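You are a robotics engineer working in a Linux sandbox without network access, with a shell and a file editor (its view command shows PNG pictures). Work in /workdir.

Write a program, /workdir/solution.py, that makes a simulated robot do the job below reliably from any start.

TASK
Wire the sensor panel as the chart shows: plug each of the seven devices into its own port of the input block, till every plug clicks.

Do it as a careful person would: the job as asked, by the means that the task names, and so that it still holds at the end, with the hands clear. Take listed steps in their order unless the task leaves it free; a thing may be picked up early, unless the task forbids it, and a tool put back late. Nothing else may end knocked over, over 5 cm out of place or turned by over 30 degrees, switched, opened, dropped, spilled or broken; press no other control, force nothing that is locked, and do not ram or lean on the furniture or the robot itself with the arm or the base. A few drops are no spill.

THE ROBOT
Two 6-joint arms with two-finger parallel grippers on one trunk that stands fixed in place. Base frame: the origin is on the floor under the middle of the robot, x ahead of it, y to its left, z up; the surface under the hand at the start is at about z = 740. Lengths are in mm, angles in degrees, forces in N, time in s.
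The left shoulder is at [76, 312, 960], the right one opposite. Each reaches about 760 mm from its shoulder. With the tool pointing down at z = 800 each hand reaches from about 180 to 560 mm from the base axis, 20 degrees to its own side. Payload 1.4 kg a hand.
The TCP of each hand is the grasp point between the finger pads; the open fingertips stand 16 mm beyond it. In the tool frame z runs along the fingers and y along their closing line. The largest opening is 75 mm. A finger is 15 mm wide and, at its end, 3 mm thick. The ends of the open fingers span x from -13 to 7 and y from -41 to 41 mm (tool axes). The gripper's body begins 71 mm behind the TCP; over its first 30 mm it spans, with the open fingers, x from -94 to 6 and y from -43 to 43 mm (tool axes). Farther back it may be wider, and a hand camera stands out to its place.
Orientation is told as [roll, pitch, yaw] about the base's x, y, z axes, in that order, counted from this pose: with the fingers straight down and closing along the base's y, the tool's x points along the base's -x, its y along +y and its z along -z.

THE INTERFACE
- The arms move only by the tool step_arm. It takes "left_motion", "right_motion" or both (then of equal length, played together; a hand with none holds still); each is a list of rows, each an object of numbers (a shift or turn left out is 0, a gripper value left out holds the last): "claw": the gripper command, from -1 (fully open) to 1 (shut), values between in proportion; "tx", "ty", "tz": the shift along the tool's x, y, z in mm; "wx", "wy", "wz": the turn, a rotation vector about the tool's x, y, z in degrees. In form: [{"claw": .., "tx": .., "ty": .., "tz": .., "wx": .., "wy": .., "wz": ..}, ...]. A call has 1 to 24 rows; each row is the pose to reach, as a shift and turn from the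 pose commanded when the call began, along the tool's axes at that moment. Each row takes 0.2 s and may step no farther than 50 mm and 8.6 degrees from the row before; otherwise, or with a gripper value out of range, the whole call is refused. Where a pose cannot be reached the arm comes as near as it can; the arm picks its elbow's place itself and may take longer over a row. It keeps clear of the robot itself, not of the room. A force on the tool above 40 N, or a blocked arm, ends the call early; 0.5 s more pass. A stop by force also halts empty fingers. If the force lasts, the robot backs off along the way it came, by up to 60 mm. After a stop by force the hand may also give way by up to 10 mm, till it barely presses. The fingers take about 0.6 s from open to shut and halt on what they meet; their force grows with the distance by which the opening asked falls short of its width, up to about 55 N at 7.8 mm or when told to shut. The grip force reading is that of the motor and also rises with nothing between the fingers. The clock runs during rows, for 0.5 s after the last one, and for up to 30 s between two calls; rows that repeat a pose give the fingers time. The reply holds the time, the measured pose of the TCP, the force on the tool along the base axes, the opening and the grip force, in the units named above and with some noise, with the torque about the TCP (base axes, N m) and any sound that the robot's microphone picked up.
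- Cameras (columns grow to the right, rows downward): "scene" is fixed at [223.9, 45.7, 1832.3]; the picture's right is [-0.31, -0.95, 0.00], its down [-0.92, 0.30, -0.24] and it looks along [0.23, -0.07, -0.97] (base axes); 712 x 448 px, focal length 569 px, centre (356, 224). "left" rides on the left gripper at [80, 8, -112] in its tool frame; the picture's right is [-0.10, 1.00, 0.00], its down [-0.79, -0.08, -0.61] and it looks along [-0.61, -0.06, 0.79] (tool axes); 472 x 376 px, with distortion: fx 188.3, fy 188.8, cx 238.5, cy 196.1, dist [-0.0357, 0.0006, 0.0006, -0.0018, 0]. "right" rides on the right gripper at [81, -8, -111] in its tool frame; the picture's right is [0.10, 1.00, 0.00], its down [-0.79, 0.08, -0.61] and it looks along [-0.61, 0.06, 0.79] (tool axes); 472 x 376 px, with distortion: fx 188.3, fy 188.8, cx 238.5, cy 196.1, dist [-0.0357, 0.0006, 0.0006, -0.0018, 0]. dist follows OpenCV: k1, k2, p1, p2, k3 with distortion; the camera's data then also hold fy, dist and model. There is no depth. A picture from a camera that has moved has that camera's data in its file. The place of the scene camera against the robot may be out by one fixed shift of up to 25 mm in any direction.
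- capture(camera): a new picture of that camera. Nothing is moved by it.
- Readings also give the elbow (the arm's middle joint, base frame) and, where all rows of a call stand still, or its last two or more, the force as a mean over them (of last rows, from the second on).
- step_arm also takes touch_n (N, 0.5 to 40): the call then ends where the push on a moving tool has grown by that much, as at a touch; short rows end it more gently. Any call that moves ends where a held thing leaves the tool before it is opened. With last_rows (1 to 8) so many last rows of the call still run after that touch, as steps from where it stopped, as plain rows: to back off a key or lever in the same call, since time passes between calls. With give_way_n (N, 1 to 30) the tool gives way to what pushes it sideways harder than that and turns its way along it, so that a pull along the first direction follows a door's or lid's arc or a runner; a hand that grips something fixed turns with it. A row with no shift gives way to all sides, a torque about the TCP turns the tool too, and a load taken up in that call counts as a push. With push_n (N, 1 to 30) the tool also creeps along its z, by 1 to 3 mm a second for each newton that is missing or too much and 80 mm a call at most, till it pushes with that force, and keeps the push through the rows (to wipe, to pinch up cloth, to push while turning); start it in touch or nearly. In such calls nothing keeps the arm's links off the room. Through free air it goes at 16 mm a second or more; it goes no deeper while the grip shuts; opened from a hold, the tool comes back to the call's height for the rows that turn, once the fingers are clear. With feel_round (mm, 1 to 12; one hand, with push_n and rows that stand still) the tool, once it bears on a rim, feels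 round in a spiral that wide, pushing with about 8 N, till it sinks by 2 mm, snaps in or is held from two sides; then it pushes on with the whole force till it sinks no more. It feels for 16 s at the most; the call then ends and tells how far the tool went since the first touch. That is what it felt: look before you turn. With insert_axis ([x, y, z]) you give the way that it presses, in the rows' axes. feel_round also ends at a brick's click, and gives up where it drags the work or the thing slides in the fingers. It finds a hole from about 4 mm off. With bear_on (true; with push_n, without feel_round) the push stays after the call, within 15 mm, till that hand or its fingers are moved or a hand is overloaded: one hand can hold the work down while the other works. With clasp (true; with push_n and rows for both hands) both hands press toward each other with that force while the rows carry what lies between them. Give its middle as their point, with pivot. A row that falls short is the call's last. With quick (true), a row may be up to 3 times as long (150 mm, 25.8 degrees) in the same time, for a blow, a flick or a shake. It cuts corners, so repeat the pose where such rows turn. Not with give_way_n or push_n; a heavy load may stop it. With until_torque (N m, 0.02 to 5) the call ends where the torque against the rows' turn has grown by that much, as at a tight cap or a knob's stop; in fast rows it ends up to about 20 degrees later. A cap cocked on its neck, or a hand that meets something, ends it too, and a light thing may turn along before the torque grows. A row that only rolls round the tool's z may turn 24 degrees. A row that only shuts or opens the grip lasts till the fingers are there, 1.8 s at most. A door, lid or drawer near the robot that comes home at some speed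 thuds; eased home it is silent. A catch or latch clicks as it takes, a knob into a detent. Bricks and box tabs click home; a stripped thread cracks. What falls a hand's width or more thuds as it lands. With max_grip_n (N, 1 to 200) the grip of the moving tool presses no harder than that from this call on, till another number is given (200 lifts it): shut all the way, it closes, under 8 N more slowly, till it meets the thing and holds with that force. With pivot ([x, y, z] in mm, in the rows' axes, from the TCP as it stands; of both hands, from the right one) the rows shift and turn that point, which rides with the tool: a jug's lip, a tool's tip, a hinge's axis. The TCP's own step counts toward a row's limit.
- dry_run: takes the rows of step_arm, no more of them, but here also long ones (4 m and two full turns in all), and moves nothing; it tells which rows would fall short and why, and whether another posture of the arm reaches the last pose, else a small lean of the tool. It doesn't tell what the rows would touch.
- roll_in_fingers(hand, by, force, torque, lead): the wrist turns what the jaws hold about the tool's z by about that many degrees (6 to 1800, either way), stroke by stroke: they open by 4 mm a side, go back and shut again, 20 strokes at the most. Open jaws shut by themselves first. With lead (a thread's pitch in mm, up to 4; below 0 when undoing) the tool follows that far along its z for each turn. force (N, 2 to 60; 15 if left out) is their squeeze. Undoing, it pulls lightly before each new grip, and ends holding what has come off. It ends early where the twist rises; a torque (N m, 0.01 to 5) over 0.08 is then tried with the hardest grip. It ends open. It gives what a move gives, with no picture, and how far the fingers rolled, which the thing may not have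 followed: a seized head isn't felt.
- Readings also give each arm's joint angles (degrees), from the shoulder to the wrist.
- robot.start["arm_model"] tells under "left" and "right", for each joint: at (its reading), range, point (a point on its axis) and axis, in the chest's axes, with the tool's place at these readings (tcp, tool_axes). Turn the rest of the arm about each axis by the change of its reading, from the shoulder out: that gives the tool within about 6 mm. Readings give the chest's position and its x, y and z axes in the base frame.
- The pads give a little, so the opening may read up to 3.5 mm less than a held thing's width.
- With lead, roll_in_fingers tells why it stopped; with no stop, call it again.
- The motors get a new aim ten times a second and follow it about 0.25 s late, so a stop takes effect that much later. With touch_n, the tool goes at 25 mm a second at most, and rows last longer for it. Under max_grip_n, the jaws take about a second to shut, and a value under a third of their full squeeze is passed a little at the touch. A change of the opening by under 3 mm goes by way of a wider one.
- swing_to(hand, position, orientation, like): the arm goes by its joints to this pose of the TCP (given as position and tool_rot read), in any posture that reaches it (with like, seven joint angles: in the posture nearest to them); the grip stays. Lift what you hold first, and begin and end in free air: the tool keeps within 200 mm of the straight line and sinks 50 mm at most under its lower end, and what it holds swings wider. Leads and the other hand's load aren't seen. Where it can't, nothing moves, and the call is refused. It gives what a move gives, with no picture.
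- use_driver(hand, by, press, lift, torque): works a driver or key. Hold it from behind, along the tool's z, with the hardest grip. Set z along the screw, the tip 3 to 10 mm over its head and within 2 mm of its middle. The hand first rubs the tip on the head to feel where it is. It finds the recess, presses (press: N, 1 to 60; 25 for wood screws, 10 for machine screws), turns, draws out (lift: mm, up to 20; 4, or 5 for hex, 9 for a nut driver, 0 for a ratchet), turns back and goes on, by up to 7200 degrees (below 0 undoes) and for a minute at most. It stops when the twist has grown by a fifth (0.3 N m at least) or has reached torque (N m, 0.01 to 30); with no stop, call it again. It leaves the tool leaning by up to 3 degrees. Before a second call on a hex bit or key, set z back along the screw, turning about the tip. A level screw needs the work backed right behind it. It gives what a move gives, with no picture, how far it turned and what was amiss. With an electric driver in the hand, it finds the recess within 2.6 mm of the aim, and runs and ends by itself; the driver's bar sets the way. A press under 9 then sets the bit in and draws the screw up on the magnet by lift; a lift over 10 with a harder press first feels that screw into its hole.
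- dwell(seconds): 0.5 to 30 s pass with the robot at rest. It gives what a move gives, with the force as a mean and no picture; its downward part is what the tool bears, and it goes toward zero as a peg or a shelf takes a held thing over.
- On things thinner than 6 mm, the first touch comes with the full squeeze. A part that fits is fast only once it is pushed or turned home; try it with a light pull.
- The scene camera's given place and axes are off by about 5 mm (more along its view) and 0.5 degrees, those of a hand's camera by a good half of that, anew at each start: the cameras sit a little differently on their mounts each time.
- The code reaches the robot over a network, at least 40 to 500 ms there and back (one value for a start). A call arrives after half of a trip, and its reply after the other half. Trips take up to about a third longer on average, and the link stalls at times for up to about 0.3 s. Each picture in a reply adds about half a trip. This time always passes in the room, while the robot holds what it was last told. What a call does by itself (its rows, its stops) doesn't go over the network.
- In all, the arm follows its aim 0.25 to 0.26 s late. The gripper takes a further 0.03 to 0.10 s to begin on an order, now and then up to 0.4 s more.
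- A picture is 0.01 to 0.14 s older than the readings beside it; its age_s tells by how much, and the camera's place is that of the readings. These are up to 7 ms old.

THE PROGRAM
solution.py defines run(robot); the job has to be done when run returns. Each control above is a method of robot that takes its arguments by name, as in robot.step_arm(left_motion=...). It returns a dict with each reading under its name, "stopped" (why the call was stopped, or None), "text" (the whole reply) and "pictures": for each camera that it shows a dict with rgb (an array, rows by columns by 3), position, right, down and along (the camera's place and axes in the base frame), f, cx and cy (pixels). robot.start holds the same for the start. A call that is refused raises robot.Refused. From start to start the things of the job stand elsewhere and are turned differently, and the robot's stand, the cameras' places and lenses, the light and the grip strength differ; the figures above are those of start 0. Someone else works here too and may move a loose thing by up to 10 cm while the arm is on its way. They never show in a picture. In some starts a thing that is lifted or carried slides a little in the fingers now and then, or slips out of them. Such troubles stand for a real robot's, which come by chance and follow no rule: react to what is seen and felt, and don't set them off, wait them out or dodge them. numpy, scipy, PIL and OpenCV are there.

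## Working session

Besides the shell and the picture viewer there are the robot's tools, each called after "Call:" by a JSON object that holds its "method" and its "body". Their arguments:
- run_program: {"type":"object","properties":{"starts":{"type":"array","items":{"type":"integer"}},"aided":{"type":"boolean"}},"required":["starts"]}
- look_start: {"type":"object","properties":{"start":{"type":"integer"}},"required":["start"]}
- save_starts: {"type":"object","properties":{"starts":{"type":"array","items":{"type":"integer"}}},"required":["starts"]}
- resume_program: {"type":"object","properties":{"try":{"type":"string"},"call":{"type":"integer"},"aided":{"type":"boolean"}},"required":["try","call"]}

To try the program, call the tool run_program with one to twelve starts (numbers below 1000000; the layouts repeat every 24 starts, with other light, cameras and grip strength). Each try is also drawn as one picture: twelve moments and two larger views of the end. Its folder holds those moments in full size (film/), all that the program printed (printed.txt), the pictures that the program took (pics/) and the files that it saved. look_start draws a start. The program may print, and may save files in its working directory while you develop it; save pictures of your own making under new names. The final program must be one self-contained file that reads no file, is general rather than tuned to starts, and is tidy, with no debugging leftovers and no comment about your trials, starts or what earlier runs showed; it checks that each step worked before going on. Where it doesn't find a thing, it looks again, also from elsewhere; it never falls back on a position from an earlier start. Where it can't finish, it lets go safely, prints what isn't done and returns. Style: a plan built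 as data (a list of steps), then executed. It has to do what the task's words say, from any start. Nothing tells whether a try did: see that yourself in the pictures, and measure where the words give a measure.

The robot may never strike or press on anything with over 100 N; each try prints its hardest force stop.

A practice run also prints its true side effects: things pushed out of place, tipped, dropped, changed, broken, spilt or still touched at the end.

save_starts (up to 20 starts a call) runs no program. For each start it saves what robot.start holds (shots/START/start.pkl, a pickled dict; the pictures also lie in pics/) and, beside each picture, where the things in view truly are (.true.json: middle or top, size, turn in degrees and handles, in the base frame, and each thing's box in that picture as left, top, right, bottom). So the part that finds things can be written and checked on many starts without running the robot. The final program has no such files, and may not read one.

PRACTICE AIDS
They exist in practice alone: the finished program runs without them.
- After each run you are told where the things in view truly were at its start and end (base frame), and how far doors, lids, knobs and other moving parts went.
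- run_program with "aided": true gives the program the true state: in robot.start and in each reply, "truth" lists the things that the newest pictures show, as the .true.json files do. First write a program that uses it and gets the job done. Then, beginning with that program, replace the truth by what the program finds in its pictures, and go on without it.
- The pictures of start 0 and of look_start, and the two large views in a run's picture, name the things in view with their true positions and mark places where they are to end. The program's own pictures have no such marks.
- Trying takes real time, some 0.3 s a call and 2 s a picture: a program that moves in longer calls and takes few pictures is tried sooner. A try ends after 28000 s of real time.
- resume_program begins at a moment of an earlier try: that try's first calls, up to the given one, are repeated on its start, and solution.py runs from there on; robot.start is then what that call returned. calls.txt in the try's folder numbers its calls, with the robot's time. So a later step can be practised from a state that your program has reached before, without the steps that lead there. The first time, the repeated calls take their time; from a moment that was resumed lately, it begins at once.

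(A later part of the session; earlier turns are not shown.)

```bash
cd /workdir && cat src/0_head.py src/1_job_data.py src/a_geometry.py src/b_view.py src/c_panel.py
```

```text
import functools
import itertools
import math
from dataclasses import dataclass, replace

import cv2
import numpy as np
from scipy.spatial import cKDTree
from scipy.spatial.distance import cdist
from scipy.spatial.transform import Rotation

# The chart's rows: device, port. Far ports come first, so that the hand never has to reach past a plugged lead.
WIRING = [('NETWORK', 'NET'), ('SUPPLY', '24 V'), ('BIN B', '1'), ('VACUUM', '2'), ('BIN A', '3'), ('BIN C', '5'), ('NEST', '6')]

SLOPES = [59, 63, 67, 72, 77, 83] #DEV
TABLE_Z, TABLE_HALF_WIDTH, AHEAD, MAX_GAP = 740.0, 545.0, 460.0, 75.0


# ---------------------------------------------------------------- geometry

UP = np.array([0.0, 0.0, 1.0])
DOWN_POSE = np.diag([-1.0, 1.0, -1.0])


def unit(v):
    v = np.asarray(v, float)
    return v / (np.linalg.norm(v, axis=-1, keepdims=True) + 1e-12)


def rot(axis, degrees):
    return cv2.Rodrigues(unit(axis) * math.radians(degrees))[0]


def rotvec(R):
    return Rotation.from_matrix(R).as_rotvec()


def pose(R, p):
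    T = np.eye(4)
    T[:3, :3], T[:3, 3] = R, p
    return T


def inv(T):
    return pose(T[:3, :3].T, -T[:3, :3].T @ T[:3, 3])


def placed(T, points):
    return np.asarray(points, float) @ T[:3, :3].T + T[:3, 3]


def shifted(T, by):
    return pose(T[:3, :3], T[:3, 3] + by)


def nudged(T, d):
    """T shifted by d[:3] (mm) and turned about its own origin by d[3:] (radians), in the outer axes."""
    return pose(cv2.Rodrigues(np.asarray(d[3:], float))[0] @ T[:3, :3], T[:3, 3] + d[:3])


def difference(A, B):
    """The nudge that takes A to B."""
    return np.r_[B[:3, 3] - A[:3, 3], rotvec(B[:3, :3] @ A[:3, :3].T)]


def between(A, B, share):
    return nudged(A, share * difference(A, B))


def apart(A, B):
    """Distance (mm) and angle (degrees) between two poses."""
    d = difference(A, B)
    return np.linalg.norm(d[:3]), math.degrees(np.linalg.norm(d[3:]))


def squared_up(columns):
    u, _, vt = np.linalg.svd(np.array(columns, float).T)
    return u @ vt


def tool_axes(yaw, tilt):
    """At yaw 0 the hand's camera is on the robot's side of the fingers; a positive tilt lowers it."""
    return rot(UP, yaw) @ rot([0, 1, 0], -tilt) @ DOWN_POSE


def glide(A, B, most_mm, most_degrees):
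    """Poses from just after A to B. Roll, tilt and yaw change evenly, so the wrist never turns round the back."""
    mm = apart(A, B)[0]
    a, b = Rotation.from_matrix([A[:3, :3] @ DOWN_POSE, B[:3, :3] @ DOWN_POSE]).as_euler('xyz', degrees=True)
    count = max(1, math.ceil(max(mm / most_mm, np.linalg.norm(b - a) / most_degrees)))
    shares = np.arange(1, count + 1)[:, None] / count
    turns = Rotation.from_euler('xyz', a + shares * (b - a), degrees=True).as_matrix() @ DOWN_POSE
    return [pose(R, p) for R, p in zip(turns, A[:3, 3] + shares * (B[:3, 3] - A[:3, 3]))]


def heading(degrees, rise=0.0):
    a, b = np.broadcast_arrays(np.radians(degrees), np.radians(rise))
    return np.stack([np.cos(a) * np.cos(b), np.sin(a) * np.cos(b), np.sin(b)], -1)


def bearing_of(v):
    return math.degrees(math.atan2(v[1], v[0]))


def rise_of(v):
    return math.degrees(math.atan2(v[2], math.hypot(v[0], v[1])))


def grid(*ranges):
    return np.stack(np.meshgrid(*ranges, indexing='ij'), -1).reshape(-1, len(ranges)).astype(float)


def ramp(value, low, high):
    return np.clip((value - low) / (high - low), 0, 1)


# ---------------------------------------------------------------- pictures

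def sample(image, uv):
    flat = uv.reshape(-1, 2).astype(np.float32)
    n = len(flat)
    flat = np.concatenate([flat, np.zeros((1024 - n % 1024, 2), np.float32)]).reshape(-1, 1024, 2)
    out = cv2.remap(image, flat, None, cv2.INTER_LINEAR, borderMode=cv2.BORDER_REPLICATE)
    return out.reshape((-1,) + image.shape[2:])[:n].reshape(uv.shape[:-1] + image.shape[2:])


class View:
    """A picture and the pose T of its camera (camera axes: right, down, along)."""

    def __init__(self, picture):
        self.rgb = np.asarray(picture['rgb'])[:, :, :3].astype(np.float32)
        self.height, self.width = self.rgb.shape[:2]
        self.focus = np.array([picture['f'], picture.get('fy', picture['f'])])
        self.centre = np.array([picture['cx'], picture['cy']])
        self.distortion = [float(k) for k in picture.get('dist', [0] * 5)]
        self.told = pose(squared_up([picture['right'], picture['down'], picture['along']]), picture['position'])
        self.T = self.told
        self.blind = np.zeros((self.height, self.width), bool)
        r, g, b = np.moveaxis(self.rgb, 2, 0)
        total = r + g + b + 40
        self.channel = {'light': 0.5 * np.log(total), 'yellow': (r + g - 2 * b) / total, 'green': 3 * (g - r) / total}
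        table = self.channel['yellow'] < -0.09
        self.table_level = float(np.median(b[table])) if table.sum() > 3000 else None
        self.table_tone = float(np.percentile(self.channel['yellow'][table], 30)) if table.sum() > 3000 else -0.2
        self.tints = {}

    def project(self, points, T=None):
        T = self.T if T is None else T
        Q = (np.asarray(points, float) - T[:3, 3]) @ T[:3, :3]
        z = np.maximum(Q[..., 2], 1e-3)
        x, y = np.clip(Q[..., 0] / z, -2.5, 2.5), np.clip(Q[..., 1] / z, -2.5, 2.5)
        k1, k2, p1, p2, _ = self.distortion
        r2 = np.minimum(x * x + y * y, 6.0)
        g = 1 + k1 * r2 + k2 * r2 * r2
        x, y = x * g + 2 * p1 * x * y + p2 * (r2 + 2 * x * x), y * g + p1 * (r2 + 2 * y * y) + 2 * p2 * x * y
        return np.stack([x, y], -1) * self.focus + self.centre

    def shows(self, uv):
        u, v = np.round(uv[..., 0]).astype(int), np.round(uv[..., 1]).astype(int)
        inside = (u >= 2) & (u < self.width - 2) & (v >= 2) & (v < self.height - 2)
        return inside & ~self.blind[np.clip(v, 0, self.height - 1), np.clip(u, 0, self.width - 1)]

    def cover(self, bodies, grow, T=None):
        """Mask of the convex bodies (each a set of points), grown by so many pixels."""
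        T = self.T if T is None else T
        mask = np.zeros(self.blind.shape, np.uint8)
        for body in bodies:
            uv = self.project(body[(body - T[:3, 3]) @ T[:3, 2] > 5], T)
            if len(uv) > 2:
                cv2.fillConvexPoly(mask, cv2.convexHull(np.round(uv).astype(np.int32)), 1)
        return cv2.dilate(mask, cv2.getStructuringElement(cv2.MORPH_ELLIPSE, (2 * grow + 1,) * 2)) > 0


class Outline:
    """Points on the edges of a known body; a camera's pose is found by laying them on a picture's edges."""

    def __init__(self):
        self.rows, self.boxes = [], []

    def add(self, point, along, out, channel, sign, faces=(UP, -UP), part=''):
        """`sign` is 1 where the channel is higher inside the body, -1 where it is lower, 0 where either may be."""
        self.rows.append((point, along, out, *faces, channel, sign, part))

    def add_box(self, low, high, channel, sign, spacing):
        low, high, eye = np.array(low, float), np.array(high, float), np.eye(3)
        self.boxes.append((low, high))
        for i, sj, sk in itertools.product(range(3), (-1, 1), (-1, 1)):
            face_j, face_k = sj * eye[(i + 1) % 3], sk * eye[(i + 2) % 3]
            count = round((high[i] - low[i]) / spacing)
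            for step in range(1, count):
                point = (low + high) / 2 + (high - low) * ((step / count - 0.5) * eye[i] + (face_j + face_k) / 2)
                self.add(point, eye[i], face_j + face_k, channel, sign, (face_j, face_k))

    def add_dark_disc(self, centre, radius, part=''):
        for out in heading(np.arange(0, 360, 30)):
            self.add(centre + radius * out, np.cross(UP, out), out, 'light', -1, part=part)

    def finish(self):
        (self.point, self.along, self.out, self.face1, self.face2,
         self.channel, self.sign, self.part) = (np.array(column) for column in zip(*self.rows))
        return self

    def distance(self, points):
        """From the body's boxes; below zero inside one."""
        points, nearest = np.ascontiguousarray(points.T, np.float32), np.inf
        for low, high in np.array(self.boxes, np.float32)[..., None]:
            beyond = np.maximum(low - points, points - high)
            nearest = np.minimum(nearest, np.sqrt((np.maximum(beyond, 0) ** 2).sum(0)) + np.minimum(beyond.max(0), 0))
        return nearest

    def hides(self, eye, points):
        points, hidden = np.ascontiguousarray(points.T, np.float32), False
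        per_mm = 1 / (eye[:, None].astype(np.float32) - points + np.float32(1e-4))
        for low, high in np.array(self.boxes, np.float32)[..., None]:
            a, b = (low + 0.3 - points) * per_mm, (high - 0.3 - points) * per_mm
            hidden = hidden | (np.maximum(np.minimum(a, b).max(0), 0) < np.minimum(np.maximum(a, b).min(0), 1))
        return hidden

    def match(self, view, T, reach, without=()):
        """The points in sight, their pixels and normals, how far off along these an edge is seen, and whether one is."""
        ray = unit(T[:3, 3] - self.point)
        f1, f2 = (ray * self.face1).sum(1), (ray * self.face2).sum(1)
        use = np.where(self.sign == 0, np.maximum(f1, f2) > 0.05, (f1 * f2 < 0) & (np.maximum(f1, f2) > 0.2))
        uv = view.project(self.point, T)
        use &= view.shows(uv) & (ray @ T[:3, 2] < -0.3) & ~np.isin(self.part, list(without))
        use[use] = ~self.hides(T[:3, 3], self.point[use])
        index, uv = np.flatnonzero(use), uv[use]
        normal = unit(view.project(self.point[index] + 0.5 * self.along[index], T) - uv)[:, ::-1] * [1, -1]
        normal *= np.sign(((view.project(self.point[index] + 0.5 * self.out[index], T) - uv) * normal).sum(1))[:, None]
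        steps = np.arange(-reach - 1.5, reach + 1.6, 0.5)
        spots = uv[:, None] + normal[:, None] * steps[:, None]
        profile = np.zeros(spots.shape[:2], np.float32)
        for name, image in view.channel.items():
            rows = self.channel[index] == name
            profile[rows] = sample(image, spots[rows])
        drop, sign = profile[:, :-4] - profile[:, 4:], self.sign[index][:, None]
        drop = np.where(sign == 0, np.abs(drop), drop * sign)
        middle = drop[:, 1:-1]
        peak = (middle >= drop[:, :-2]) & (middle > drop[:, 2:]) & (middle > 0.045)
        score = peak * np.sqrt(np.abs(middle)) * (1 - 0.5 * (steps[3:-3] / reach) ** 2)
        i, k = np.arange(len(index)), score.argmax(1)
        a, b, c = drop[i, k], drop[i, k + 1], drop[i, k + 2]
        offset = steps[k + 3] + 0.25 * (a - c) / np.minimum(a - 2 * b + c, -1e-6)
        return index, uv, normal, offset, (score[i, k] > 0) & view.shows(spots[i, k + 3])

    def track(self, view, T, reaches, spread, without=()):
        """The fitted camera pose, the share of edge points that it explains, and its information matrix."""
        start, prior = T, np.repeat(spread, 3) ** -2.0
        for reach in reaches:
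            index, uv, normal, offset, found = self.match(view, T, reach, without)
            if found.sum() < 25:
                return start, 0.0, np.zeros((6, 6))
            points, seen, normal = self.point[index[found]], (uv + normal * offset[:, None])[found], normal[found]
            now = view.project(points, T)
            error = ((seen - now) * normal).sum(1)
            J = np.stack([((view.project(points, nudged(T, d)) - now) * normal).sum(1) for d in np.eye(6) * 1e-4], 1) * 1e4
            moved, step = difference(start, T), np.zeros(6)
            for _ in range(4):
                weight = 0.5 / (1 + ((error - J @ step) / max(0.4, 0.25 * reach)) ** 2) ** 2
                information = J.T @ (J * weight[:, None])
                step = np.linalg.solve(information + np.diag(prior), J.T @ (weight * error) - prior * moved)
            T = nudged(T, step)
        return T, float((np.abs(error - J @ step) < 0.8).sum() / len(index)), information


# ---------------------------------------------------------------- the panel
# Panel frame: origin on the table under the panel's middle, x away from the robot, y to the left.

PLATE, BLOCK = (104.6, 184.5), (95.2, 51.5)        # half sizes
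DEVICE_HALF_WIDTH, DEVICE_FROM, DEVICE_TO = 14.9, 113.0, 181.5
PLATE_TOP = 8.3
BOX_TOP, SOCKET_TOP = PLATE_TOP + 22.0, PLATE_TOP + 27.6
DEVICE_SOCKET_Y, PORT_Y = 127.9, 21.0
BORE = {'yellow': 4.2, 'green': 5.05, 'black': 5.9}
DEVICES = {'NETWORK': (72, 1, 'green'), 'BIN A': (24, 1, 'yellow'), 'BIN B': (-24, 1, 'yellow'), 'BIN C': (-72, 1, 'yellow'),
           'SUPPLY': (72, -1, 'black'), 'NEST': (24, -1, 'yellow'), 'VACUUM': (-24, -1, 'yellow')}
PORTS = {'NET': (72, 1, 'green'), '1': (24, 1, 'yellow'), '3': (-24, 1, 'yellow'), '5': (-72, 1, 'yellow'),
         '24 V': (72, -1, 'black'), '2': (24, -1, 'yellow'), '6': (-72, -1, 'yellow')}
SOCKETS = {name: np.array([x, side * y, SOCKET_TOP])
           for table, y in ((DEVICES, DEVICE_SOCKET_Y), (PORTS, PORT_Y)) for name, (x, side, _) in table.items()}
CAP = np.array([-24, -PORT_Y, PLATE_TOP + 32.7])


def device_box(name):
    x, side, _ = DEVICES[name]
    near, far = sorted([side * DEVICE_FROM, side * DEVICE_TO])
    return np.array([x - DEVICE_HALF_WIDTH, near, PLATE_TOP]), np.array([x + DEVICE_HALF_WIDTH, far, BOX_TOP])


def panel_outline():
    outline = Outline()
    outline.add_box([-PLATE[0], -PLATE[1], 0], [*PLATE, PLATE_TOP], 'yellow', 1, 5)
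    outline.add_box([-BLOCK[0], -BLOCK[1], PLATE_TOP], [*BLOCK, BOX_TOP], 'light', 0, 5)
    for name, (x, side, colour) in DEVICES.items():
        channel, sign = ('light', -1) if colour == 'black' else (colour, 1)
        outline.add_box(*device_box(name), channel, sign, 4)
        for edge, y in itertools.product((-1, 1), np.linspace(145, 177, 8)):
            outline.add([x + 8.3 * edge, side * y, BOX_TOP + 0.2], [0, 1, 0], [edge, 0, 0], channel, -sign)
    for name, (_, _, colour) in {**DEVICES, **PORTS}.items():
        outline.add_dark_disc(SOCKETS[name], BORE[colour], name)
    outline.add_dark_disc(CAP, 9.1)
    for x, y in itertools.product((-96, 96), (-90, 90)):
        outline.add_dark_disc(np.array([x, y, PLATE_TOP]), 3.35)
    return outline.finish()


PANEL = panel_outline()


def panel_pattern(points):
    """Weights of table, yellow and green at these points of the panel's plan."""
    x, y = points[..., 0], points[..., 1]
    beyond = np.maximum(np.abs(x) - PLATE[0], np.abs(y) - PLATE[1])
    weights = np.stack([np.where(beyond < 0, -1.0, 0.5 * (beyond < 25)), -1.0 * (beyond < 0), 0.0 * x], -1)
    for name, (_, _, colour) in DEVICES.items():
        low, high = device_box(name)
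        if colour != 'black':
            weights[(x > low[0]) & (x < high[0]) & (y > low[1]) & (y < high[1]), 1 if colour == 'yellow' else 2] = 3.0
    return weights.astype(np.float32)


def find_panel(view, table_z):
    """Searches a whole picture for the panel. Gives the camera's pose in the panel frame, share and information."""
    cell, eye = 4.0, view.told[:3, 3]
    xs, ys = eye[0] + np.arange(-500, 501, cell), eye[1] + np.arange(-600, 601, cell)
    uv = view.project(grid(xs, ys, [table_z + 0.7 * BOX_TOP]).reshape(len(xs), len(ys), 3), view.told)
    yellow, green = sample(view.channel['yellow'], uv), sample(view.channel['green'], uv)
    plan = np.dstack([ramp(-yellow, 0.08, 0.16), ramp(yellow, 0.25, 0.45), ramp(green, 0.3, 0.5) * (yellow > -0.1)])
    plan = (plan * view.shows(uv)[..., None]).astype(np.float32)
    span = np.arange(-232, 233, cell)
    cells = grid(span, span, [0]).reshape(len(span), len(span), 3)
    guesses = []
    for turn in range(-32, 33, 4):
        score = cv2.matchTemplate(plan, panel_pattern(cells @ rot(UP, turn)), cv2.TM_CCORR)
        i, j = np.unravel_index(score.argmax(), score.shape)
        guesses.append((score[i, j], turn, xs[i] - span[0], ys[j] - span[0]))
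    _, turn, x, y = max(guesses)
    return lock_on_panel(view, inv(pose(rot(UP, turn), [x, y, table_z])) @ view.told)


def lock_on_panel(view, T, without=()):
    """Fits the panel's outline from a rough pose, starting again from poses near it until the fit is clear."""
    random = np.random.default_rng(0)
    in_sight = PANEL.point[view.shows(view.project(PANEL.point, T))]
    middle = pose(np.eye(3), in_sight.mean(0) if len(in_sight) else np.zeros(3))
    best = (T, 0.0, np.zeros((6, 6)))
    for attempt in range(16):
        jolt = random.normal(size=6) * [5, 5, 8, 0.05, 0.05, 0.03] * (attempt > 0)
        guess = nudged(middle, jolt) @ inv(middle) @ (best[0] if attempt % 2 else T)
        fit = PANEL.track(view, guess, [12, 12, 10, 8, 8, 6, 6, 5, 4, 3, 2, 2], (20, 0.08), without)
        best = max(best, fit, key=lambda fit: fit[1])
        if best[1] > 0.7:
            break
    return best
```

```bash
cd /workdir && cat src/j_actions.py
```

```text
# ---------------------------------------------------------------- the job

class Setback(Exception):
    """An attempt has failed; the step starts again from what the pictures show."""


# Places to look from, for the left hand (the right one mirrors them): yaw, tilt, position.
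REST, FIRST_REST = (0, 0, (-200, 430, 230)), (0, 0, (-200, 312, 230))
FIRST_VIEWS = [(45, -5, (-40, 140, 200)), (90, -20, (10, 130, 170)), (0, 10, (-40, 80, 150)), (-40, 40, (-40, 170, 130)),
               (20, 0, (-80, 100, 220)), (60, -10, (0, 60, 210))]
SURVEY = [(-10, 25, (-110, 260, 185)), (70, -20, (-120, 260, 185)), (95, -20, (50, 260, 185)), (-60, 15, (10, 290, 185))]
ARCH_VIEWS = [(-15, 35, (-140, 140, 205))]


def link(links, a, others):
    """The best evidence that a cable joins this plug or socket to one of the others."""
    return max([0.0] + [links.get(pair, 0.0) for b in others for pair in ((a, b), (b, a))])


def free_end(socket, plugs, links):
    """Of these plugs the one, if any, whose cable leads to the socket."""
    tail = standing(socket).at(PLUG_LENGTH)
    ties = {plug: link(links, plug, [socket]) - 0.7 * link(links, plug, plugs) + 0.3 * plug.score - cdist([tail], plug.cable).min() / 300
            for plug in plugs if np.linalg.norm(plug.at(PLUG_LENGTH) - tail) < CABLE_LENGTH}
    note('ties', [(p.at(33).round(), round(t, 2)) for p, t in ties.items()]) #DEV
    return [plug for plug in ties if ties[plug] == max(ties.values()) and ties[plug] > -0.25]


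def free_leads(plugs, links, sockets):
    """Those of the plugs whose lead has no end in a socket; those whose other end is in sight, if there are any."""
    plugs = [plug for plug in plugs if link(links, plug, sockets) <= max(0.3, link(links, plug, plugs))]
    return [plug for plug in plugs if link(links, plug, plugs) > 0.2] or plugs


def station(arm, yaw, tilt, position):
    return pose(tool_axes(arm.sign * yaw, tilt), np.multiply(position, [1, arm.sign, 1]))


class Job:

    def __init__(self, robot):
        self.arms = {side: Arm(robot, side) for side in ('left', 'right')}
        self.bench = Bench()
        self.views = []

    # ---- getting about

    def look(self, arm):
        return arm.look(self.bench.plugged)

    def go(self, arm, goal, gap=None, held=None, strain=None, speed=1.0):
        """Takes the hand round the obstacles to the goal. Tells whether it got there."""
        balls = laden_balls(held) if held else hand_balls(max(gap or 0, 2 * round(arm.gap / 2)))
        path = route(arm, self.bench, goal, balls, strain)
        arrived = path is not None and not arm.follow(path, gap, speed)['cut']
        if held and arm.gap < 1.5:
            raise Setback('the lead has slipped out of the fingers')
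        return arrived

    def settle(self, arm, goal, point, allowed, tries=3):
        """Creeps up to the goal, until a point of the tool is off by less than `allowed` (along x, y and z of the tool's heading)."""
        across = unit(goal[:3, 1] * [1, 1, 0])
        for left in range(tries, -1, -1):
            off = np.array([np.cross(across, UP), across, UP]) @ (placed(arm.tool(), point) - placed(goal, point))
            note('settle', off) #DEV
            if (np.abs(off) < allowed).all() or not left:
                return off
            arm.line(goal, speed=0.3)

    def rest(self, side):
        arm = self.arms[side]
        goal = station(arm, *(REST if arm.sightings else FIRST_REST))
        if apart(arm.tool(), goal)[0] > 80:
            self.bench.arrange()
            if not self.go(arm, goal):
                arm.follow([arm.joints_for(goal, arm.rest)])
        return apart(arm.tool(), goal)[0] < 100

    def find_panel(self, side):
        """Learns where the panel is for this arm, and where the fingers are for its camera."""
        arm, views = self.arms[side], []
        for place in FIRST_VIEWS:
            q = arm.joints_for(station(arm, *place), arm.rest)
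            if q is None:
                continue
            arm.follow([q], MAX_GAP)
            if not arm.sightings:
                view = arm.snapshot()
                T, share, _ = find_panel(view, TABLE_Z)
                note('first lock', share, inv(T @ inv(view.told))[:3, 3]) #DEV
                if share < 0.6:
                    continue
                panel = view.told @ inv(T)
                turn = math.degrees(math.atan2(panel[1, 0], panel[0, 0]))
                arm.base = inv(pose(rot(UP, turn), [*panel[:2, 3], TABLE_Z]))
            views.append(self.look(arm))
            if len(arm.sightings) >= 4:
                break
        self.bench.note_table([view for view in views if view.locked])
        return len(arm.sightings) >= 2 and arm.find_fingers(views)

    def survey(self, arm, colours, places):
        """Looks over this arm's side of the table. Gives the loose plugs, and for each the evidence of where its cable ends."""
        bench = self.bench
        bench.arrange()
        if apart(arm.tool(), station(arm, *places[-1]))[0] < apart(arm.tool(), station(arm, *places[0]))[0]:
            places = places[::-1]
        self.views = []
        for place in places:
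            if self.go(arm, station(arm, *place), 0.0):
                self.views.append(self.look(arm))
        bench.note_table(self.views)
        area = Bench.CELLS[bench.top & (arm.sign * Bench.CELLS[..., 1] > -40)][:, :2]
        bench.loose[arm.sign], links = [], {}
        for colour in colours:
            plugs = find_plugs(self.views, colour, area, [standing(socket) for socket in bench.plugged])
            sockets = [socket for socket in bench.plugged if colour_of(socket) == colour and not any(socket in pair for pair in bench.arches)]
            ends, names = plugs + [standing(socket) for socket in sockets], plugs + sockets
            for name, plug in zip(names, ends):
                endings, loose_end = trace_cable(self.views, plug, ends)
                links.update({(name, names[number]): evidence for number, (evidence, _) in endings.items()})
                plug.cable = max(endings.values(), key=lambda ending: ending[0], default=loose_end)[1]
            bench.loose[arm.sign] += plugs
        number = {plug: i for i, plug in enumerate(bench.loose[arm.sign])} #DEV
        note('survey', [(i, p.colour[0], round(p.score, 2), *p.at(33).round().astype(int), round(bearing_of(p.axis)), round(rise_of(p.axis))) for p, i in number.items()], {(number.get(a, a), number.get(b, b)): round(float(v), 2) for (a, b), v in links.items()}) #DEV
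        keep_scene(self, arm) #DEV
        return bench.loose[arm.sign], links

    # ---- handling a plug

    def choose(self, arm, plugs):
        """A plug and the best grip on it. Far leads go first."""
        choices = []
        for plug in plugs:
            self.bench.arrange(but=plug)
            best = None
            for grips in (low_grips, top_grips, turned_grips, cable_grips):
                best = best_grip(arm, self.bench, grips(plug), best.cost if best else 50) or best
            choices += [(best.cost - 5 * plug.score - plug.tip[0] / 30, plug, best)] if best else []
        note('choices', [(p.at(33)[:2].round(), g.way, round(g.cost, 1)) for _, p, g in choices]) #DEV
        if not choices:
            raise Setback('no plug can be taken')
        note('chosen', min(choices, key=lambda choice: choice[0])[2].way) #DEV
        return min(choices, key=lambda choice: choice[0])[1:]

    def refit(self, arm, plug, grip, earlier_views):
        """Looks at the plug again, and gives the grip as it has to be now."""
        view = self.look(arm)
        if earlier_views:
            seen = fit_plug(earlier_views + [view] * 3, plug, 2.5, 6)
        else:
            seen = slide_plug(view, plug, unit([plug.axis, np.cross(plug.axis, UP)]), [3.0, 3.0], turn=6.0)
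        note('refit', seen.at(30) - plug.at(30), round(bearing_of(seen.axis) - bearing_of(plug.axis)), round(rise_of(seen.axis)), round(seen.score, 2), round(plug_score([view], seen), 2)) #DEV
        if plug_score([view], seen) < 0.2:
            if grip.plug is plug:
                raise Setback('the plug is not where it was')
            return grip
        R = Rotation.align_vectors([seen.axis], [plug.axis])[0].as_matrix()
        change = pose(R, seen.tip - R @ plug.tip) if grip.plug is plug else np.eye(4)
        plug.tip, plug.axis = seen.tip, seen.axis
        return replace(grip, tool=change @ grip.tool)

    def pick(self, arm, plug, grip):
        """Takes the plug and lifts it. Gives its pose in the tool's frame."""
        bench, on_plug = self.bench, grip.plug is plug
        bench.arrange()
        bench.failed_grips.append(grip.tool)
        if not self.go(arm, shifted(grip.tool, ABOVE_PLUG * UP), grip.gap):
            raise Setback('the way to the plug is blocked')
        grip = self.refit(arm, plug, grip, self.views)
        arm.line(shifted(grip.tool, 14 * UP), speed=0.4)
        grip = self.refit(arm, plug, grip, [])
        self.settle(arm, shifted(grip.tool, 12 * UP), PAD, [2.5, 2.5, 6], 2)
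        self.touch_down(arm, grip.tool)
        held = self.between_fingers(arm, grip, 2.0 * on_plug)
        if arm.tool()[2, 3] > grip.tool[2, 3] + 6.5:
            raise Setback('a finger stands on something')
        arm.send([arm.leaning(arm.tool(), PAD, -1.5 * UP)] * 3, 0)
        arm.line(shifted(arm.tool(), 30 * UP), speed=0.5, gap=0)
        if on_plug:
            held = self.check_hold(arm, held)
        elif arm.gap < 1.5:
            raise Setback('the cable is not in the fingers')
        bench.failed_grips.pop()
        bench.lift(plug)
        return held

    def touch_down(self, arm, goal):
        """Lowers the hand to the goal, or till it bears on something."""
        height = math.inf
        for deeper in (2, 6, 11):
            arm.line(shifted(goal, -deeper * UP), speed=0.2, free=False)
            before, height = height, arm.tool()[2, 3]
            if height < goal[2, 3] + 1.5 or height > before - 0.5:
                break

    def between_fingers(self, arm, grip, doubt):
        """Looks at the plug between the open fingers. Gives the pose in the tool's frame that it will have when they close."""
        view, plug = self.look(arm), grip.plug
        note('at grip, tool off', arm.tool()[:3, 3] - grip.tool[:3, 3]) #DEV
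        if doubt:
            seen = slide_plug(view, plug, unit([plug.axis, np.cross(plug.axis, UP)]), [doubt, 2.0], turn=doubt)
            plug = seen if seen.score > 0.2 else plug
        lying = moved(plug, inv(arm.tool()))
        axis = unit(lying.axis * [1, 0, 1])
        held = Plug(plug.colour, lying.at(grip.back) * [1, 0, 1] + grip.back * axis, axis)
        note('held back', round((held.tip - PAD) @ axis, 1), 'deep', round(np.cross(axis, held.tip - PAD)[1], 1), 'side', lying.at(grip.back)[1].round(1), 'lean', round(math.degrees(math.atan2(axis[0], axis[2]))), 'score', round(plug.score, 2)) #DEV
        truth('lying', arm, held) #DEV
        return held

    def check_hold(self, arm, held):
        """Looks how far the plug has slid along its axis; fails if it is not in the fingers."""
        view = self.look(arm)
        T = view.T @ inv(arm.mount)
        seen = moved(slide_plug(view, moved(held, T), (T[:3, :3] @ held.axis)[None], [5.0]), inv(T))
        note('hold gap', arm.gap, 'slide', round((seen.tip - held.tip) @ held.axis, 1), 'score', round(seen.score, 2), 'tip', seen.tip) #DEV
        truth('hold', arm, seen) #DEV
        if not 10 < arm.gap < 18.5:
            raise Setback('the plug is not in the fingers')
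        return seen if seen.score > 0.25 else held

    def lay_out(self, arm, held, socket):
        """Lets the lead's free end dangle, and sets it down where the way to the socket will leave it easy to take."""
        watch('picked', self, arm) #DEV
        goal = hang_pose(arm, self.bench, held, socket)
        if goal is not None and self.go(arm, goal, held=held):
            watch('hung', self, arm) #DEV
            arm.line(shifted(goal, -75 * UP), speed=0.2)
            watch('sunk', self, arm) #DEV

    def insert(self, arm, held, socket, strain):
        """Carries the held plug to the socket, pushes it home and lets go of it."""
        bench, mouth = self.bench, SOCKETS[socket]
        for yaw, give in approaches(arm, bench, held, socket)[:3]:
            if self.go(arm, upright(held, yaw, mouth + ABOVE_SOCKET * UP, give), held=held, strain=strain, speed=0.6):
                break
        else:
            raise Setback('the way to the socket is blocked')
        watch('hover', self, arm) #DEV
        held, arm.clicked = self.check_hold(arm, held), False
        if not (fits_socket(held) and self.find_mouth(arm, held, yaw, give, mouth)
                and self.push_home(arm, self.stand_up(arm, held, yaw, mouth), yaw, mouth)):
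            arm.relax()
            arm.line(shifted(arm.tool(), 30 * UP), speed=0.3)
            raise Setback('the plug does not go in')
        bench.plugged.append(socket)
        arm.grip(RELEASE_GAP)
        arm.line(backed_off(arm.tool(), yaw), speed=0.5)

    def find_mouth(self, arm, held, yaw, give, mouth):
        """Sets the plug down on the socket, each time where the hole is likeliest, till its nose sinks in."""
        def tip():
            return rot(UP, -yaw) @ (placed(arm.tool(), held.tip) - mouth)
        offsets = grid(np.arange(-9, 9.1, 0.5), np.arange(-3, 3.1, 0.5), [0])
        belief = 1 / (1 + ((offsets / [4, 2, 1]) ** 2).sum(1)) ** 2     # the camera can't tell well how far ahead the tip is
        drift = np.zeros(3)
        for _ in range(5):
            goal = upright(held, yaw, mouth + rot(UP, yaw) @ (offsets[belief.argmax()] - drift), give)
            arm.line(shifted(goal, 6 * UP), speed=0.3)
            self.look(arm)
            self.settle(arm, shifted(goal, 6 * UP), held.tip, [1.5, 1.0, 2.5])
            note('before', 'yaw', yaw, 'give', give, 'target', offsets[belief.argmax()][:2], 'drift', drift[:2], 'tip', tip()) #DEV
            truth('before', arm, held, True) #DEV
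            above = tip()
            arm.line(shifted(goal, -3 * UP), speed=0.08, free=False)
            note('touched tip', tip()) #DEV
            arm.line(shifted(goal, -5 * UP), speed=0.03, free=False, pressing=(held.tip, -TOUCH * UP))
            self.look(arm)
            note('lowered tip', tip(), 'axis', rot(UP, -yaw) @ arm.tool()[:3, :3] @ held.axis) #DEV
            truth('lowered', arm, held) #DEV
            if tip()[2] < -1.5 and abs(tip()[1]) < 4 and abs(tip()[0]) < 10:
                return True
            belief *= 1 - 0.8 * np.exp(-((offsets - tip())[:, :2] ** 2).sum(1) / 10)
            drift = 0.3 * drift + 0.7 * np.clip((tip() - above) * [1, 1, 0], -5, 5)
            arm.relax()
            arm.line(shifted(arm.tool(), (10 - tip()[2]) * UP), speed=0.3, free=False)
        return False

    def stand_up(self, arm, held, yaw, mouth):
        """The socket holds the plug's nose, and so tells how the plug leans in the fingers. If it leans too much,
        the wrist is raised while the plug turns in a light grip. Gives the plug's pose in the tool's frame."""
        def told_lean():
            pads = placed(arm.tool(), held.at(back_of(held)))
            run = mouth[:2] - pads[:2]
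            x, _, z = [*run, -math.sqrt(max(back_of(held) ** 2 - run @ run, 1))] @ arm.tool()[:3, :3]
            return math.degrees(math.atan2(x, z))
        surprise = told_lean() - lean_of(held)
        held = swivelled(held, lean_of(held) + surprise * np.interp(abs(surprise), [3, 8], [0.3, 0.7]))
        note('lean', round(lean_of(held)), 'surprise', round(surprise)) #DEV
        if lean_of(held) > PUSH_LEAN + 6:
            arm.grip(0, max_grip_n=LIGHT_GRIP)
            tip, behind = np.array([*mouth[:2], placed(arm.tool(), held.tip)[2] - 2]), 0.0
            for _ in range(3):
                goal = upright(swivelled(held, PUSH_LEAN), yaw, tip - behind * heading(yaw))
                arm.line(goal, speed=0.2, free=False, pressing=(swivelled(held, PUSH_LEAN).tip, -TOUCH * UP))
                self.look(arm)
                held = swivelled(held, told_lean())
                note('stood up, lean', round(lean_of(held)), 'tip', rot(UP, -yaw) @ (placed(arm.tool(), held.tip) - mouth), 'gap', arm.gap) #DEV
                truth('stood', arm, held) #DEV
                if lean_of(held) < PUSH_LEAN + 4:
                    break
                behind += 0.6 * (lean_of(held) - PUSH_LEAN)
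            arm.grip(0, max_grip_n=200)
        return held

    def push_home(self, arm, held, yaw, mouth):
        """Pushes, rocking the plug a little, till it clicks. Tells whether it then stands a light pull."""
        tip = np.array([*mouth[:2], placed(arm.tool(), held.tip)[2]])
        held = replace(held, tip=placed(inv(arm.tool()), tip))
        for force, give in ((0.75 * PUSH, 0), (PUSH, 0), (PUSH, 5), (PUSH, -5)):
            reply = arm.ease_to(arm.leaning(upright(held, yaw, tip - 5 * UP, give), held.tip, -force * UP), 8)
            note('pressed', force, round(give), 'F', reply[arm.side + '_ft_force'], 'tip', placed(arm.tool(), held.tip) - tip, arm.clicked) #DEV
            truth('pressed', arm, held, True) #DEV
            if arm.clicked or reply['cut']:
                break
        if not arm.clicked:
            return False
        arm.relax()
        pushed = arm.tool()
        arm.ease_to(arm.leaning(pushed, held.tip, 7 * UP), 4)
        rise = arm.tool()[2, 3] - pushed[2, 3]
        note('pulled, rise', round(rise, 1)) #DEV
        arm.relax()
        return rise < 8

    def lay_down(self, arm, held, socket, strain):
        """Puts the held plug on the table; `socket` holds the lead's other end, if any does."""
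        goal = lay_down_pose(arm, self.bench, held, socket)
        path = None if goal is None else route(arm, self.bench, shifted(goal, 25 * UP), laden_balls(held), strain)
        if path is not None and not arm.follow(path, speed=0.6)['cut']:
            arm.line(goal, speed=0.3, free=False)

    def let_go(self, arm):
        arm.grip(OPEN_GAP)
        arm.line(shifted(arm.tool(), 45 * UP), speed=0.5)

    def plug_in(self, socket, mate):
        """Plugs a lead into the socket: the one that hangs from the socket `mate` if that is plugged, else a free one."""
        side = 'left' if SOCKETS[socket][1] > 0 else 'right'
        arm, bench, colour = self.arms[side], self.bench, colour_of(socket)
        tethered = mate in bench.plugged
        if socket in PORTS and not tethered: return False #DEV
        colours = {colour_of(device) for device, port in WIRING if SOCKETS[device][1] * arm.sign > 0 and port not in bench.plugged}
        self.rest('left' if side == 'right' else 'right')
        for attempt in range(6):
            held, holder = None, mate if tethered else None

            def strain(T):
                span = np.linalg.norm(placed(T, held.at(PLUG_LENGTH)) - standing(mate).at(PLUG_LENGTH))
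                return (max(span - TETHER + 30, 0) / 10) ** 2 if tethered else 0.0
            try:
                plugs, links = self.survey(arm, sorted(colours), SURVEY + ARCH_VIEWS * tethered)
                wanted = [plug for plug in plugs if plug.colour == colour]
                wanted = free_end(mate, wanted, links) if tethered else free_leads(wanted, links, bench.plugged)
                plug, grip = self.choose(arm, wanted)
                held = self.pick(arm, plug, grip)
                if not fits_socket(held):
                    raise Setback('the grip is not fit for a socket')
                if not tethered:
                    self.lay_out(arm, held, socket)
                self.insert(arm, held, socket, strain)
                if tethered:
                    bench.arches[mate, socket] = arch(standing(mate), standing(socket))
                return True
            except Setback as setback:
                note('SETBACK', socket, setback) #DEV
                if held is not None and arm.gap > 1.5:
                    self.lay_down(arm, held, holder, strain)
                self.let_go(arm)
        return False


def make_plan():
    plan = [(step, side) for step in (Job.rest,) for side in ('left', 'right')]
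    plan += [(step, side) for side in ('left', 'right') for step in (Job.find_panel, Job.rest)]
    for device, port in WIRING:
        plan += [(Job.plug_in, device, port), (Job.plug_in, port, device)]
    return plan + [(Job.rest, side) for side in ('left', 'right')]


def run(robot):
    job = Job(robot)
    for step, *arguments in make_plan():
        note('=== STEP', step.__name__, arguments) #DEV
        if not step(job, *arguments):
            print('Not done:', step.__name__, *arguments)
            if step is Job.find_panel:
                return
```

```bash
cd /workdir && cat src/d_hand.py src/e_plugs.py src/f_chain.py
```

```text
# ---------------------------------------------------------------- the hand's shape (tool frame)

PAD = np.array([0.0, 0.0, 11.0])        # the point between the pads that is put on a plug's axis
FINGER_Z = [-52, -40, -32, -25, -20, -12, -8, 0, 3, 13, 16]
FINGER_BACK = [-92, -48, -36, -31.8, -28.8, -24, -21.7, -16.5, -14.6, -5.2, -3]     # x of the slanted edge
FINGER_THICKNESS = [25, 19.2, 15.9, 12.9, 10.8, 7.4, 6.6, 5.1, 4.6, 2.8, 2.5]
FINGER_FRONT = 7.0      # x of the straight edge, on the camera's side


def hand_silhouette(gap):
    """Convex pieces of the gripper that its own camera sees."""
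    def piece(outline, side=1, offset=0.0):
        return np.array([[FINGER_FRONT, side * (offset + y), z] for y, z in outline], float)
    pieces = [piece([(-37, -63), (37, -63), (38, -90), (20, -101), (20, -112), (-20, -112), (-20, -101), (-38, -90)])]
    for side in (-1, 1):
        pieces.append(np.vstack([piece([(0, 16), (3, 16), (7.4, -12), (0, -12)], side, gap / 2), [-25, side * gap / 2, -12]]))
        pieces.append(np.vstack([piece([(0, -12), (7.4, -12), (21, -42), (25, -62), (10, -80), (0, -80)], side, gap / 2),
                                 [[-25, side * gap / 2, -12], [-60, side * gap / 2, -60]]]))
    return pieces


def finger_outline(gap):
    outline, faces = Outline(), ([1, 0, 0], [-1, 0, 0])
    for side in (-1, 1):
        def outer(z):
            return np.array([FINGER_FRONT, side * (gap / 2 + np.interp(z, FINGER_Z, FINGER_THICKNESS)), z])

        def inner(z):
            return np.array([np.interp(z, FINGER_Z, FINGER_BACK), side * gap / 2, z])

        for edge, out, lowest in ((outer, side, -39), (inner, -side, -31)):
            for z in np.arange(lowest, 13, 1.5):
                outline.add(edge(z), unit(edge(z + 0.3) - edge(z - 0.3)), [0, out, 0], 'light', -1, faces)
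        for y in (0.3, 0.8, 1.3):
            outline.add([FINGER_FRONT, side * (gap / 2 + y), 14.6], [0, 1, 0], UP, 'light', -1, faces)
    return outline.finish()


@functools.lru_cache
def hand_balls(gap):
    """Balls (x, y, z, radius) that fill the fingers, the gripper's body, the wrist and the camera on its stalk."""
    balls = [[x, y, z, 12] for x, y, z in grid([-82, -57, -32, -6], [-31, -10, 10, 31], [-76, -95])]
    balls += [[-44, 0, -130, 35], [-44, 0, -167, 45], [-44, 0, -230, 45], [87, -6, -119, 15], [87, 6, -119, 15]]
    balls += [[x, 0, -128, 10] for x in (5, 25, 45, 65)] + [[-94, y, -71, 0] for y in (-43, -21, 0, 21, 43)]
    for side, z in itertools.product((-1, 1), (16, 13, 8, 3, -4, -12, -22, -32, -42, -52)):
        back, thickness = np.interp(z, FINGER_Z, FINGER_BACK), np.interp(z, FINGER_Z, FINGER_THICKNESS)
        for x in np.linspace(back, FINGER_FRONT, 2 + int((FINGER_FRONT - back) / 12)):
            taper = np.interp(x, [back, FINGER_FRONT], [0.6 if z > -50 else 1, 1])
            balls += [[x, side * (gap / 2 + y), z, 0] for y in (0, thickness * taper)]
    return np.array(balls, float)


# ---------------------------------------------------------------- plugs and cables

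PLUG_LENGTH, BODY_FROM, BODY_TO, BODY_RADIUS, REST_HEIGHT = 54.0, 22.0, 40.0, 7.6, 8.0
CABLE_RADIUS, CABLE_LENGTH, CABLE_STEP = 2.3, 295.0, 7.0


def plug_radius(back):
    """Radius of a plug so far behind its tip: nose, nut, coloured body, taper, cable."""
    return np.interp(back, [0, 10.9, 11, BODY_FROM - 0.1, BODY_FROM, BODY_TO, PLUG_LENGTH], [5, 5, 9, 9, BODY_RADIUS, BODY_RADIUS, CABLE_RADIUS + 0.5])


def plug_probes():
    """Places on and beside a plug (back from the tip, sideways), and whether they should have its colour."""
    probes = []
    for back in np.arange(25, 53, 3.0):
        radius = plug_radius(back)
        probes += [(back, side * (radius - 1.5), 1) for side in (-1, 1)] + [(back, side * (radius + 1.5), -1) for side in (-1, 1)]
    for side in (-4.5, -1.5, 1.5, 4.5):
        probes += [(BODY_FROM + step, side, 1) for step in (1.5, 3.5)] + [(BODY_FROM - step, side, -1) for step in (1.5, 3.5)]
    probes += [(back, 0, 1) for back in (30, 38, 46, 55)] + [(back, side * 12, -1) for back in (28, 42) for side in (-1, 1)]
    return np.array(probes).T


PROBE_BACK, PROBE_SIDE, PROBE_SIGN = plug_probes()
PROBE_RISE = np.sqrt(np.maximum(plug_radius(np.maximum(PROBE_BACK, BODY_FROM)) ** 2 - PROBE_SIDE ** 2, 0)) * (PROBE_BACK < BODY_FROM + 4)


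@dataclass(eq=False)
class Plug:
    colour: str
    tip: np.ndarray
    axis: np.ndarray        # the way the nose points
    score: float = 0.0
    cable: np.ndarray = None        # points along its cable

    def at(self, back):
        return self.tip - np.multiply.outer(back, self.axis)


def tint(view, colour, widened=False):
    """Per pixel: 0.5 where it has this colour, -0.5 where it has not; and whether the pixel can tell."""
    if (colour, widened) not in view.tints:
        r, g, b = np.moveaxis(view.rgb, 2, 0)
        if colour == 'yellow':
            level = ramp(view.channel['yellow'], 0.05, 0.5)
        elif colour == 'green':
            level = ramp((g - np.maximum(r, 0.8 * b)) / (r + g + b + 40), 0.02, 0.18)
        else:
            bright = (view.rgb.max(2) + 1.5 * np.maximum(b - r, 0)) / view.table_level
            around = cv2.morphologyEx(cv2.blur(bright, (3, 3)), cv2.MORPH_CLOSE, np.ones((27, 27)))       # allows for shadows
            level = 1 - ramp(bright / np.clip(around, 0.55, 1.5), 0.33, 0.65)
        alike = [device_box(name) for name in DEVICES if colour in (DEVICES[name][2], 'black')]
        alike += [PANEL.boxes[1]] * (colour == 'black')
        known = ~view.blind & ~(view.cover([grid(*zip(low, high + [0, 0, 4])) for low, high in alike], 2) & (level > 0.2))
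        known[[0, -1]] = known[:, [0, -1]] = False
        level = cv2.dilate(level * known, np.ones((3, 3))) if widened else level
        view.tints[colour, widened] = np.dstack([(level - 0.5) * known, known]).astype(np.float32)
    return view.tints[colour, widened]


def probe_plugs(view, colour, tips, axes):
    """How well each probe of each supposed plug agrees with the picture, and whether it is in sight."""
    toward = view.T[:3, 3] - (tips - 30 * axes)
    side = unit(np.cross(axes, toward))
    points = (tips[:, None] - PROBE_BACK[:, None] * axes[:, None] + PROBE_SIDE[:, None] * side[:, None]
              + PROBE_RISE[:, None] * np.cross(side, axes)[:, None])
    seen = sample(tint(view, colour), view.project(points))
    clear = ~PANEL.hides(view.T[:3, 3], tips - 30 * axes)[:, None]
    return 2 * seen[..., 0] * PROBE_SIGN * clear, seen[..., 1] * clear


def plug_evidence(views, colour, tips, axes):
    """Agreement (up to 1) of the probes on each plug and of those beside it; what few pictures show counts for less."""
    groups = np.stack([PROBE_SIGN > 0, PROBE_SIGN < 0], 1).astype(np.float32)
    agreement, count = 0.0, 0.3 * groups.sum(0)
    for view in views:
        agrees, known = probe_plugs(view, colour, tips, axes)
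        agreement, count = agreement + agrees @ groups, count + known @ groups
    return agreement / count


def plug_score(views, plug):
    evidence = plug_evidence(views, plug.colour, plug.tip[None], plug.axis[None])
    return float(min(evidence.mean(), evidence.min() + 0.25))


def climb(score, start, spread, rounds=9, count=160):
    """Cross-entropy search for the highest score near `start`."""
    random = np.random.default_rng(0)
    mean, covariance = np.array(start, float), np.diag(np.square(spread))
    for _ in range(rounds):
        trials = random.multivariate_normal(mean, covariance, count)
        best = trials[np.argsort(score(trials))[-count // 8:]]
        covariance = 0.25 * covariance + 0.75 * (best - mean).T @ (best - mean) / len(best)
        mean = best.mean(0)
    return mean


def fit_plug(views, plug, shift=3.0, turn=8.0):
    """The plug's pose refined against the pictures. It can't lie in the table, and mostly lies on it."""
    def unpack(trials):
        axes = heading(trials[:, 3], trials[:, 4])
        return trials[:, :3] + 30 * axes, axes

    def score(trials):
        tips, axes = unpack(trials)
        lowest = np.min([tips[:, 2] - back * axes[:, 2] - radius for back, radius in ((2, 4), (12, 8), (36, 7.6))], 0)
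        return plug_evidence(views, plug.colour, tips, axes).mean(1) - 0.006 * np.minimum(np.abs(lowest), 4 - np.minimum(lowest, 0))

    start = [*plug.at(30), bearing_of(plug.axis), rise_of(plug.axis)]
    tips, axes = unpack(climb(score, start, [shift] * 3 + [turn] * 2)[None])
    fitted = Plug(plug.colour, tips[0], axes[0])
    fitted.score = plug_score(views, fitted)
    if abs(fitted.axis[2] - 0.07) < 0.1 and fitted.at(30)[2] < REST_HEIGHT + 2:
        fitted.axis = unit(fitted.axis * [1, 1, 0])
        fitted.tip = np.array([*fitted.tip[:2], REST_HEIGHT])
    return fitted


def slide_plug(view, plug, directions, spread, turn=0.0):
    """The plug shifted along these directions only, and turned about the vertical, to where one picture shows it."""
    spread = np.r_[spread, max(turn, 1e-3)]

    def unpack(trials):
        axes = heading(bearing_of(plug.axis) + trials[:, -1], rise_of(plug.axis))
        return plug.at(30) + trials[:, :-1] @ directions + 30 * axes, axes

    def score(trials):
        return plug_evidence([view], plug.colour, *unpack(trials)).mean(1) - ((trials / spread) ** 2).sum(1) / 150

    best = climb(score, np.zeros(len(spread)), spread, rounds=6, count=120)[None]
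    tips, axes = unpack(best)
    return Plug(plug.colour, tips[0], axes[0], score(best)[0])


def is_credible(views, plug):
    """A loose plug is seen from two places, rests on something, and a cable leaves it."""
    spine = plug.at(np.arange(2, PLUG_LENGTH, 5))
    room = np.minimum(PANEL.distance(spine), spine[:, 2]) - plug_radius(np.arange(2, PLUG_LENGTH, 5))
    return (plug.score > 0.3 and -4 < room.min() < 14 and sum(plug_score([view], plug) > 0.25 for view in views) >= 2
            and cable_evidence(views, plug.colour, plug.at(np.array([56.0, 60, 64]))).mean() > 0.1)


def find_plugs(views, colour, area, seated):
    """The plugs of one colour over these points (x, y) of the table, other than the seated ones."""
    seeds = np.vstack([np.c_[area, np.full(len(area), z)] for z in np.arange(REST_HEIGHT, 50, 5.5)])
    cross = np.array([[0, 0, 0], [4.5, 0, 0], [-4.5, 0, 0], [0, 4.5, 0], [0, -4.5, 0]])
    for offsets, needed in ((cross[:1], 0.1), (cross, 0.15)):
        seen = sum(sample(tint(view, colour), view.project(seeds[:, None] + offsets)).mean(1) for view in views)
        level = seen[:, 0] / (seen[:, 1] + 0.5)
        seeds, level = seeds[level > needed], level[level > needed]
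    seeds = seeds[np.argsort(-level)]
    seeds = seeds[PANEL.distance(seeds) > 5]
    axes = heading(*grid(np.arange(0, 360, 15), [0, -22]).T)
    guesses = []
    while len(seeds) and len(guesses) < 150:
        scores = plug_evidence(views, colour, seeds[0] + 32 * axes, axes).mean(1)
        guesses.append(Plug(colour, seeds[0] + 32 * axes[scores.argmax()], axes[scores.argmax()], scores.max()))
        seeds = seeds[np.linalg.norm(seeds - seeds[0], axis=1) > 6]
    plugs = []

    def is_new(plug):
        return all(np.linalg.norm(other.at(np.arange(20, 54, 4)) - plug.at(32), axis=1).min() > least
                   for others, least in ((plugs, 11), (seated, 15)) for other in others)

    for guess in sorted(guesses, key=lambda plug: -plug.score)[:40]:
        if guess.score > 0.2 and is_new(guess):
            plug = fit_plug(views, guess)
            if is_new(plug) and is_credible(views, plug):
                plugs.append(plug)
    return plugs


def cable_evidence(views, colour, points):
    """Above zero where the pictures agree that a cable of this colour may be."""
    total, count = 0.0, 0.0
    for view in views:
        level, known = sample(tint(view, colour, widened=True), view.project(points)).T
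        known = known * ~PANEL.hides(view.T[:3, 3], points)
        total, count = total + known * np.clip(4 * level + 0.6, -1.4, 1.0), count + known
    return total / np.maximum(count, 3)


def trace_cable(views, plug, others):
    """Follows a plug's cable through the pictures. Gives (evidence, path) for each of the other plugs it may end at."""
    step, width = CABLE_STEP, 120
    bends = np.vstack([[0, 0], 0.2 * heading(np.arange(0, 360, 60))[:, :2], 0.45 * heading(np.arange(0, 360, 30))[:, :2]])
    paths, ways, scores = plug.at(PLUG_LENGTH) + grid(*[[-1.5, 0, 1.5]] * 3)[:, None], np.tile(-plug.axis, (27, 1)), np.zeros(27)
    endings = {}
    for count in range(1, int((CABLE_LENGTH + 30) / step)):
        across = unit(np.cross(ways, [0.01, 0.02, 1]))
        turned = unit(ways[:, None] + bends[:, :1] * across[:, None] + bends[:, 1:] * np.cross(ways, across)[:, None]).reshape(-1, 3)
        parent = np.repeat(np.arange(len(ways)), len(bends))
        points = paths[parent, -1] + step * turned
        points[:, 2] = np.maximum(points[:, 2], CABLE_RADIUS)
        turned = unit(points - paths[parent, -1])
        total = scores[parent] + cable_evidence(views, plug.colour, points) - 2.5 * ((turned - ways[parent]) ** 2).sum(1)
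        order = np.argsort(-total)
        cells = np.round(points[order] / 3.5) @ [1e6, 1e3, 1]
        keep = order[np.sort(np.unique(cells, return_index=True)[1])[:width]]
        paths, ways, scores = np.concatenate([paths[parent[keep]], points[keep, None]], 1), turned[keep], total[keep]
        if count * step > CABLE_LENGTH - 35:
            for number, other in enumerate(others):
                arrived = (np.linalg.norm(paths[:, -1] - other.at(PLUG_LENGTH), axis=1) < 7) & (ways @ other.axis > 0.6)
                if other is not plug and arrived.any() and scores[arrived][0] / count > endings.get(number, (-9,))[0]:
                    endings[number] = (scores[arrived][0] / count, paths[arrived][0])
    return endings, (scores[0] / count, paths[0])


# ---------------------------------------------------------------- the arms

class Chain:
    """An arm's kinematics in the base frame."""

    JOINTS = [0, 1, 3, 4, 5, 6]

    def __init__(self, start, side):
        model, chest = start['arm_model'][side], np.array(start['chest position'])
        self.at = np.array(model['at'])[self.JOINTS]
        self.low, self.high = np.array(model['range'])[self.JOINTS].T
        self.point = np.array(model['point'])[self.JOINTS] + chest
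        self.axis = unit(model['axis'])[self.JOINTS]
        self.tool = pose(squared_up(model['tool_axes']), model['tcp'] + chest)

    def forward(self, q):
        """The tool's pose, and a point and the direction of each joint's axis."""
        R, p = np.eye(3), np.zeros(3)
        points, axes = [], []
        for axis, point, angle in zip(self.axis, self.point, np.radians(q - self.at)):
            points.append(R @ point + p)
            axes.append(R @ axis)
            turn = cv2.Rodrigues(axis * angle)[0]
            p, R = p + R @ (point - turn @ point), R @ turn
        return pose(R, p) @ self.tool, np.array(points), np.array(axes)

    def solve(self, T, q, margin):
        """Joint angles for T, at least `margin` degrees within their ranges, and by how much they miss it."""
        low, high = self.low + margin, self.high - margin
        low[2] += 5 * margin        # a stretched elbow positions poorly
        q = np.clip(q, low, high)
        for _ in range(25):
            (F, points, axes), before = self.forward(q), q
            error = np.r_[T[:3, 3] - F[:3, 3], 200 * cv2.Rodrigues(T[:3, :3] @ F[:3, :3].T)[0].ravel()]
            if np.linalg.norm(error) < 0.1:
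                break
            J = np.vstack([np.cross(axes, F[:3, 3] - points).T, 200 * axes.T])
            step = np.degrees(np.linalg.solve(J.T @ J + 30 * np.eye(6), J.T @ error))
            q = np.clip(q + step / max(1, np.abs(step).max() / 25), low, high)
            if np.abs(q - before).max() < 0.002:
                break
        return q, np.linalg.norm(error)
```

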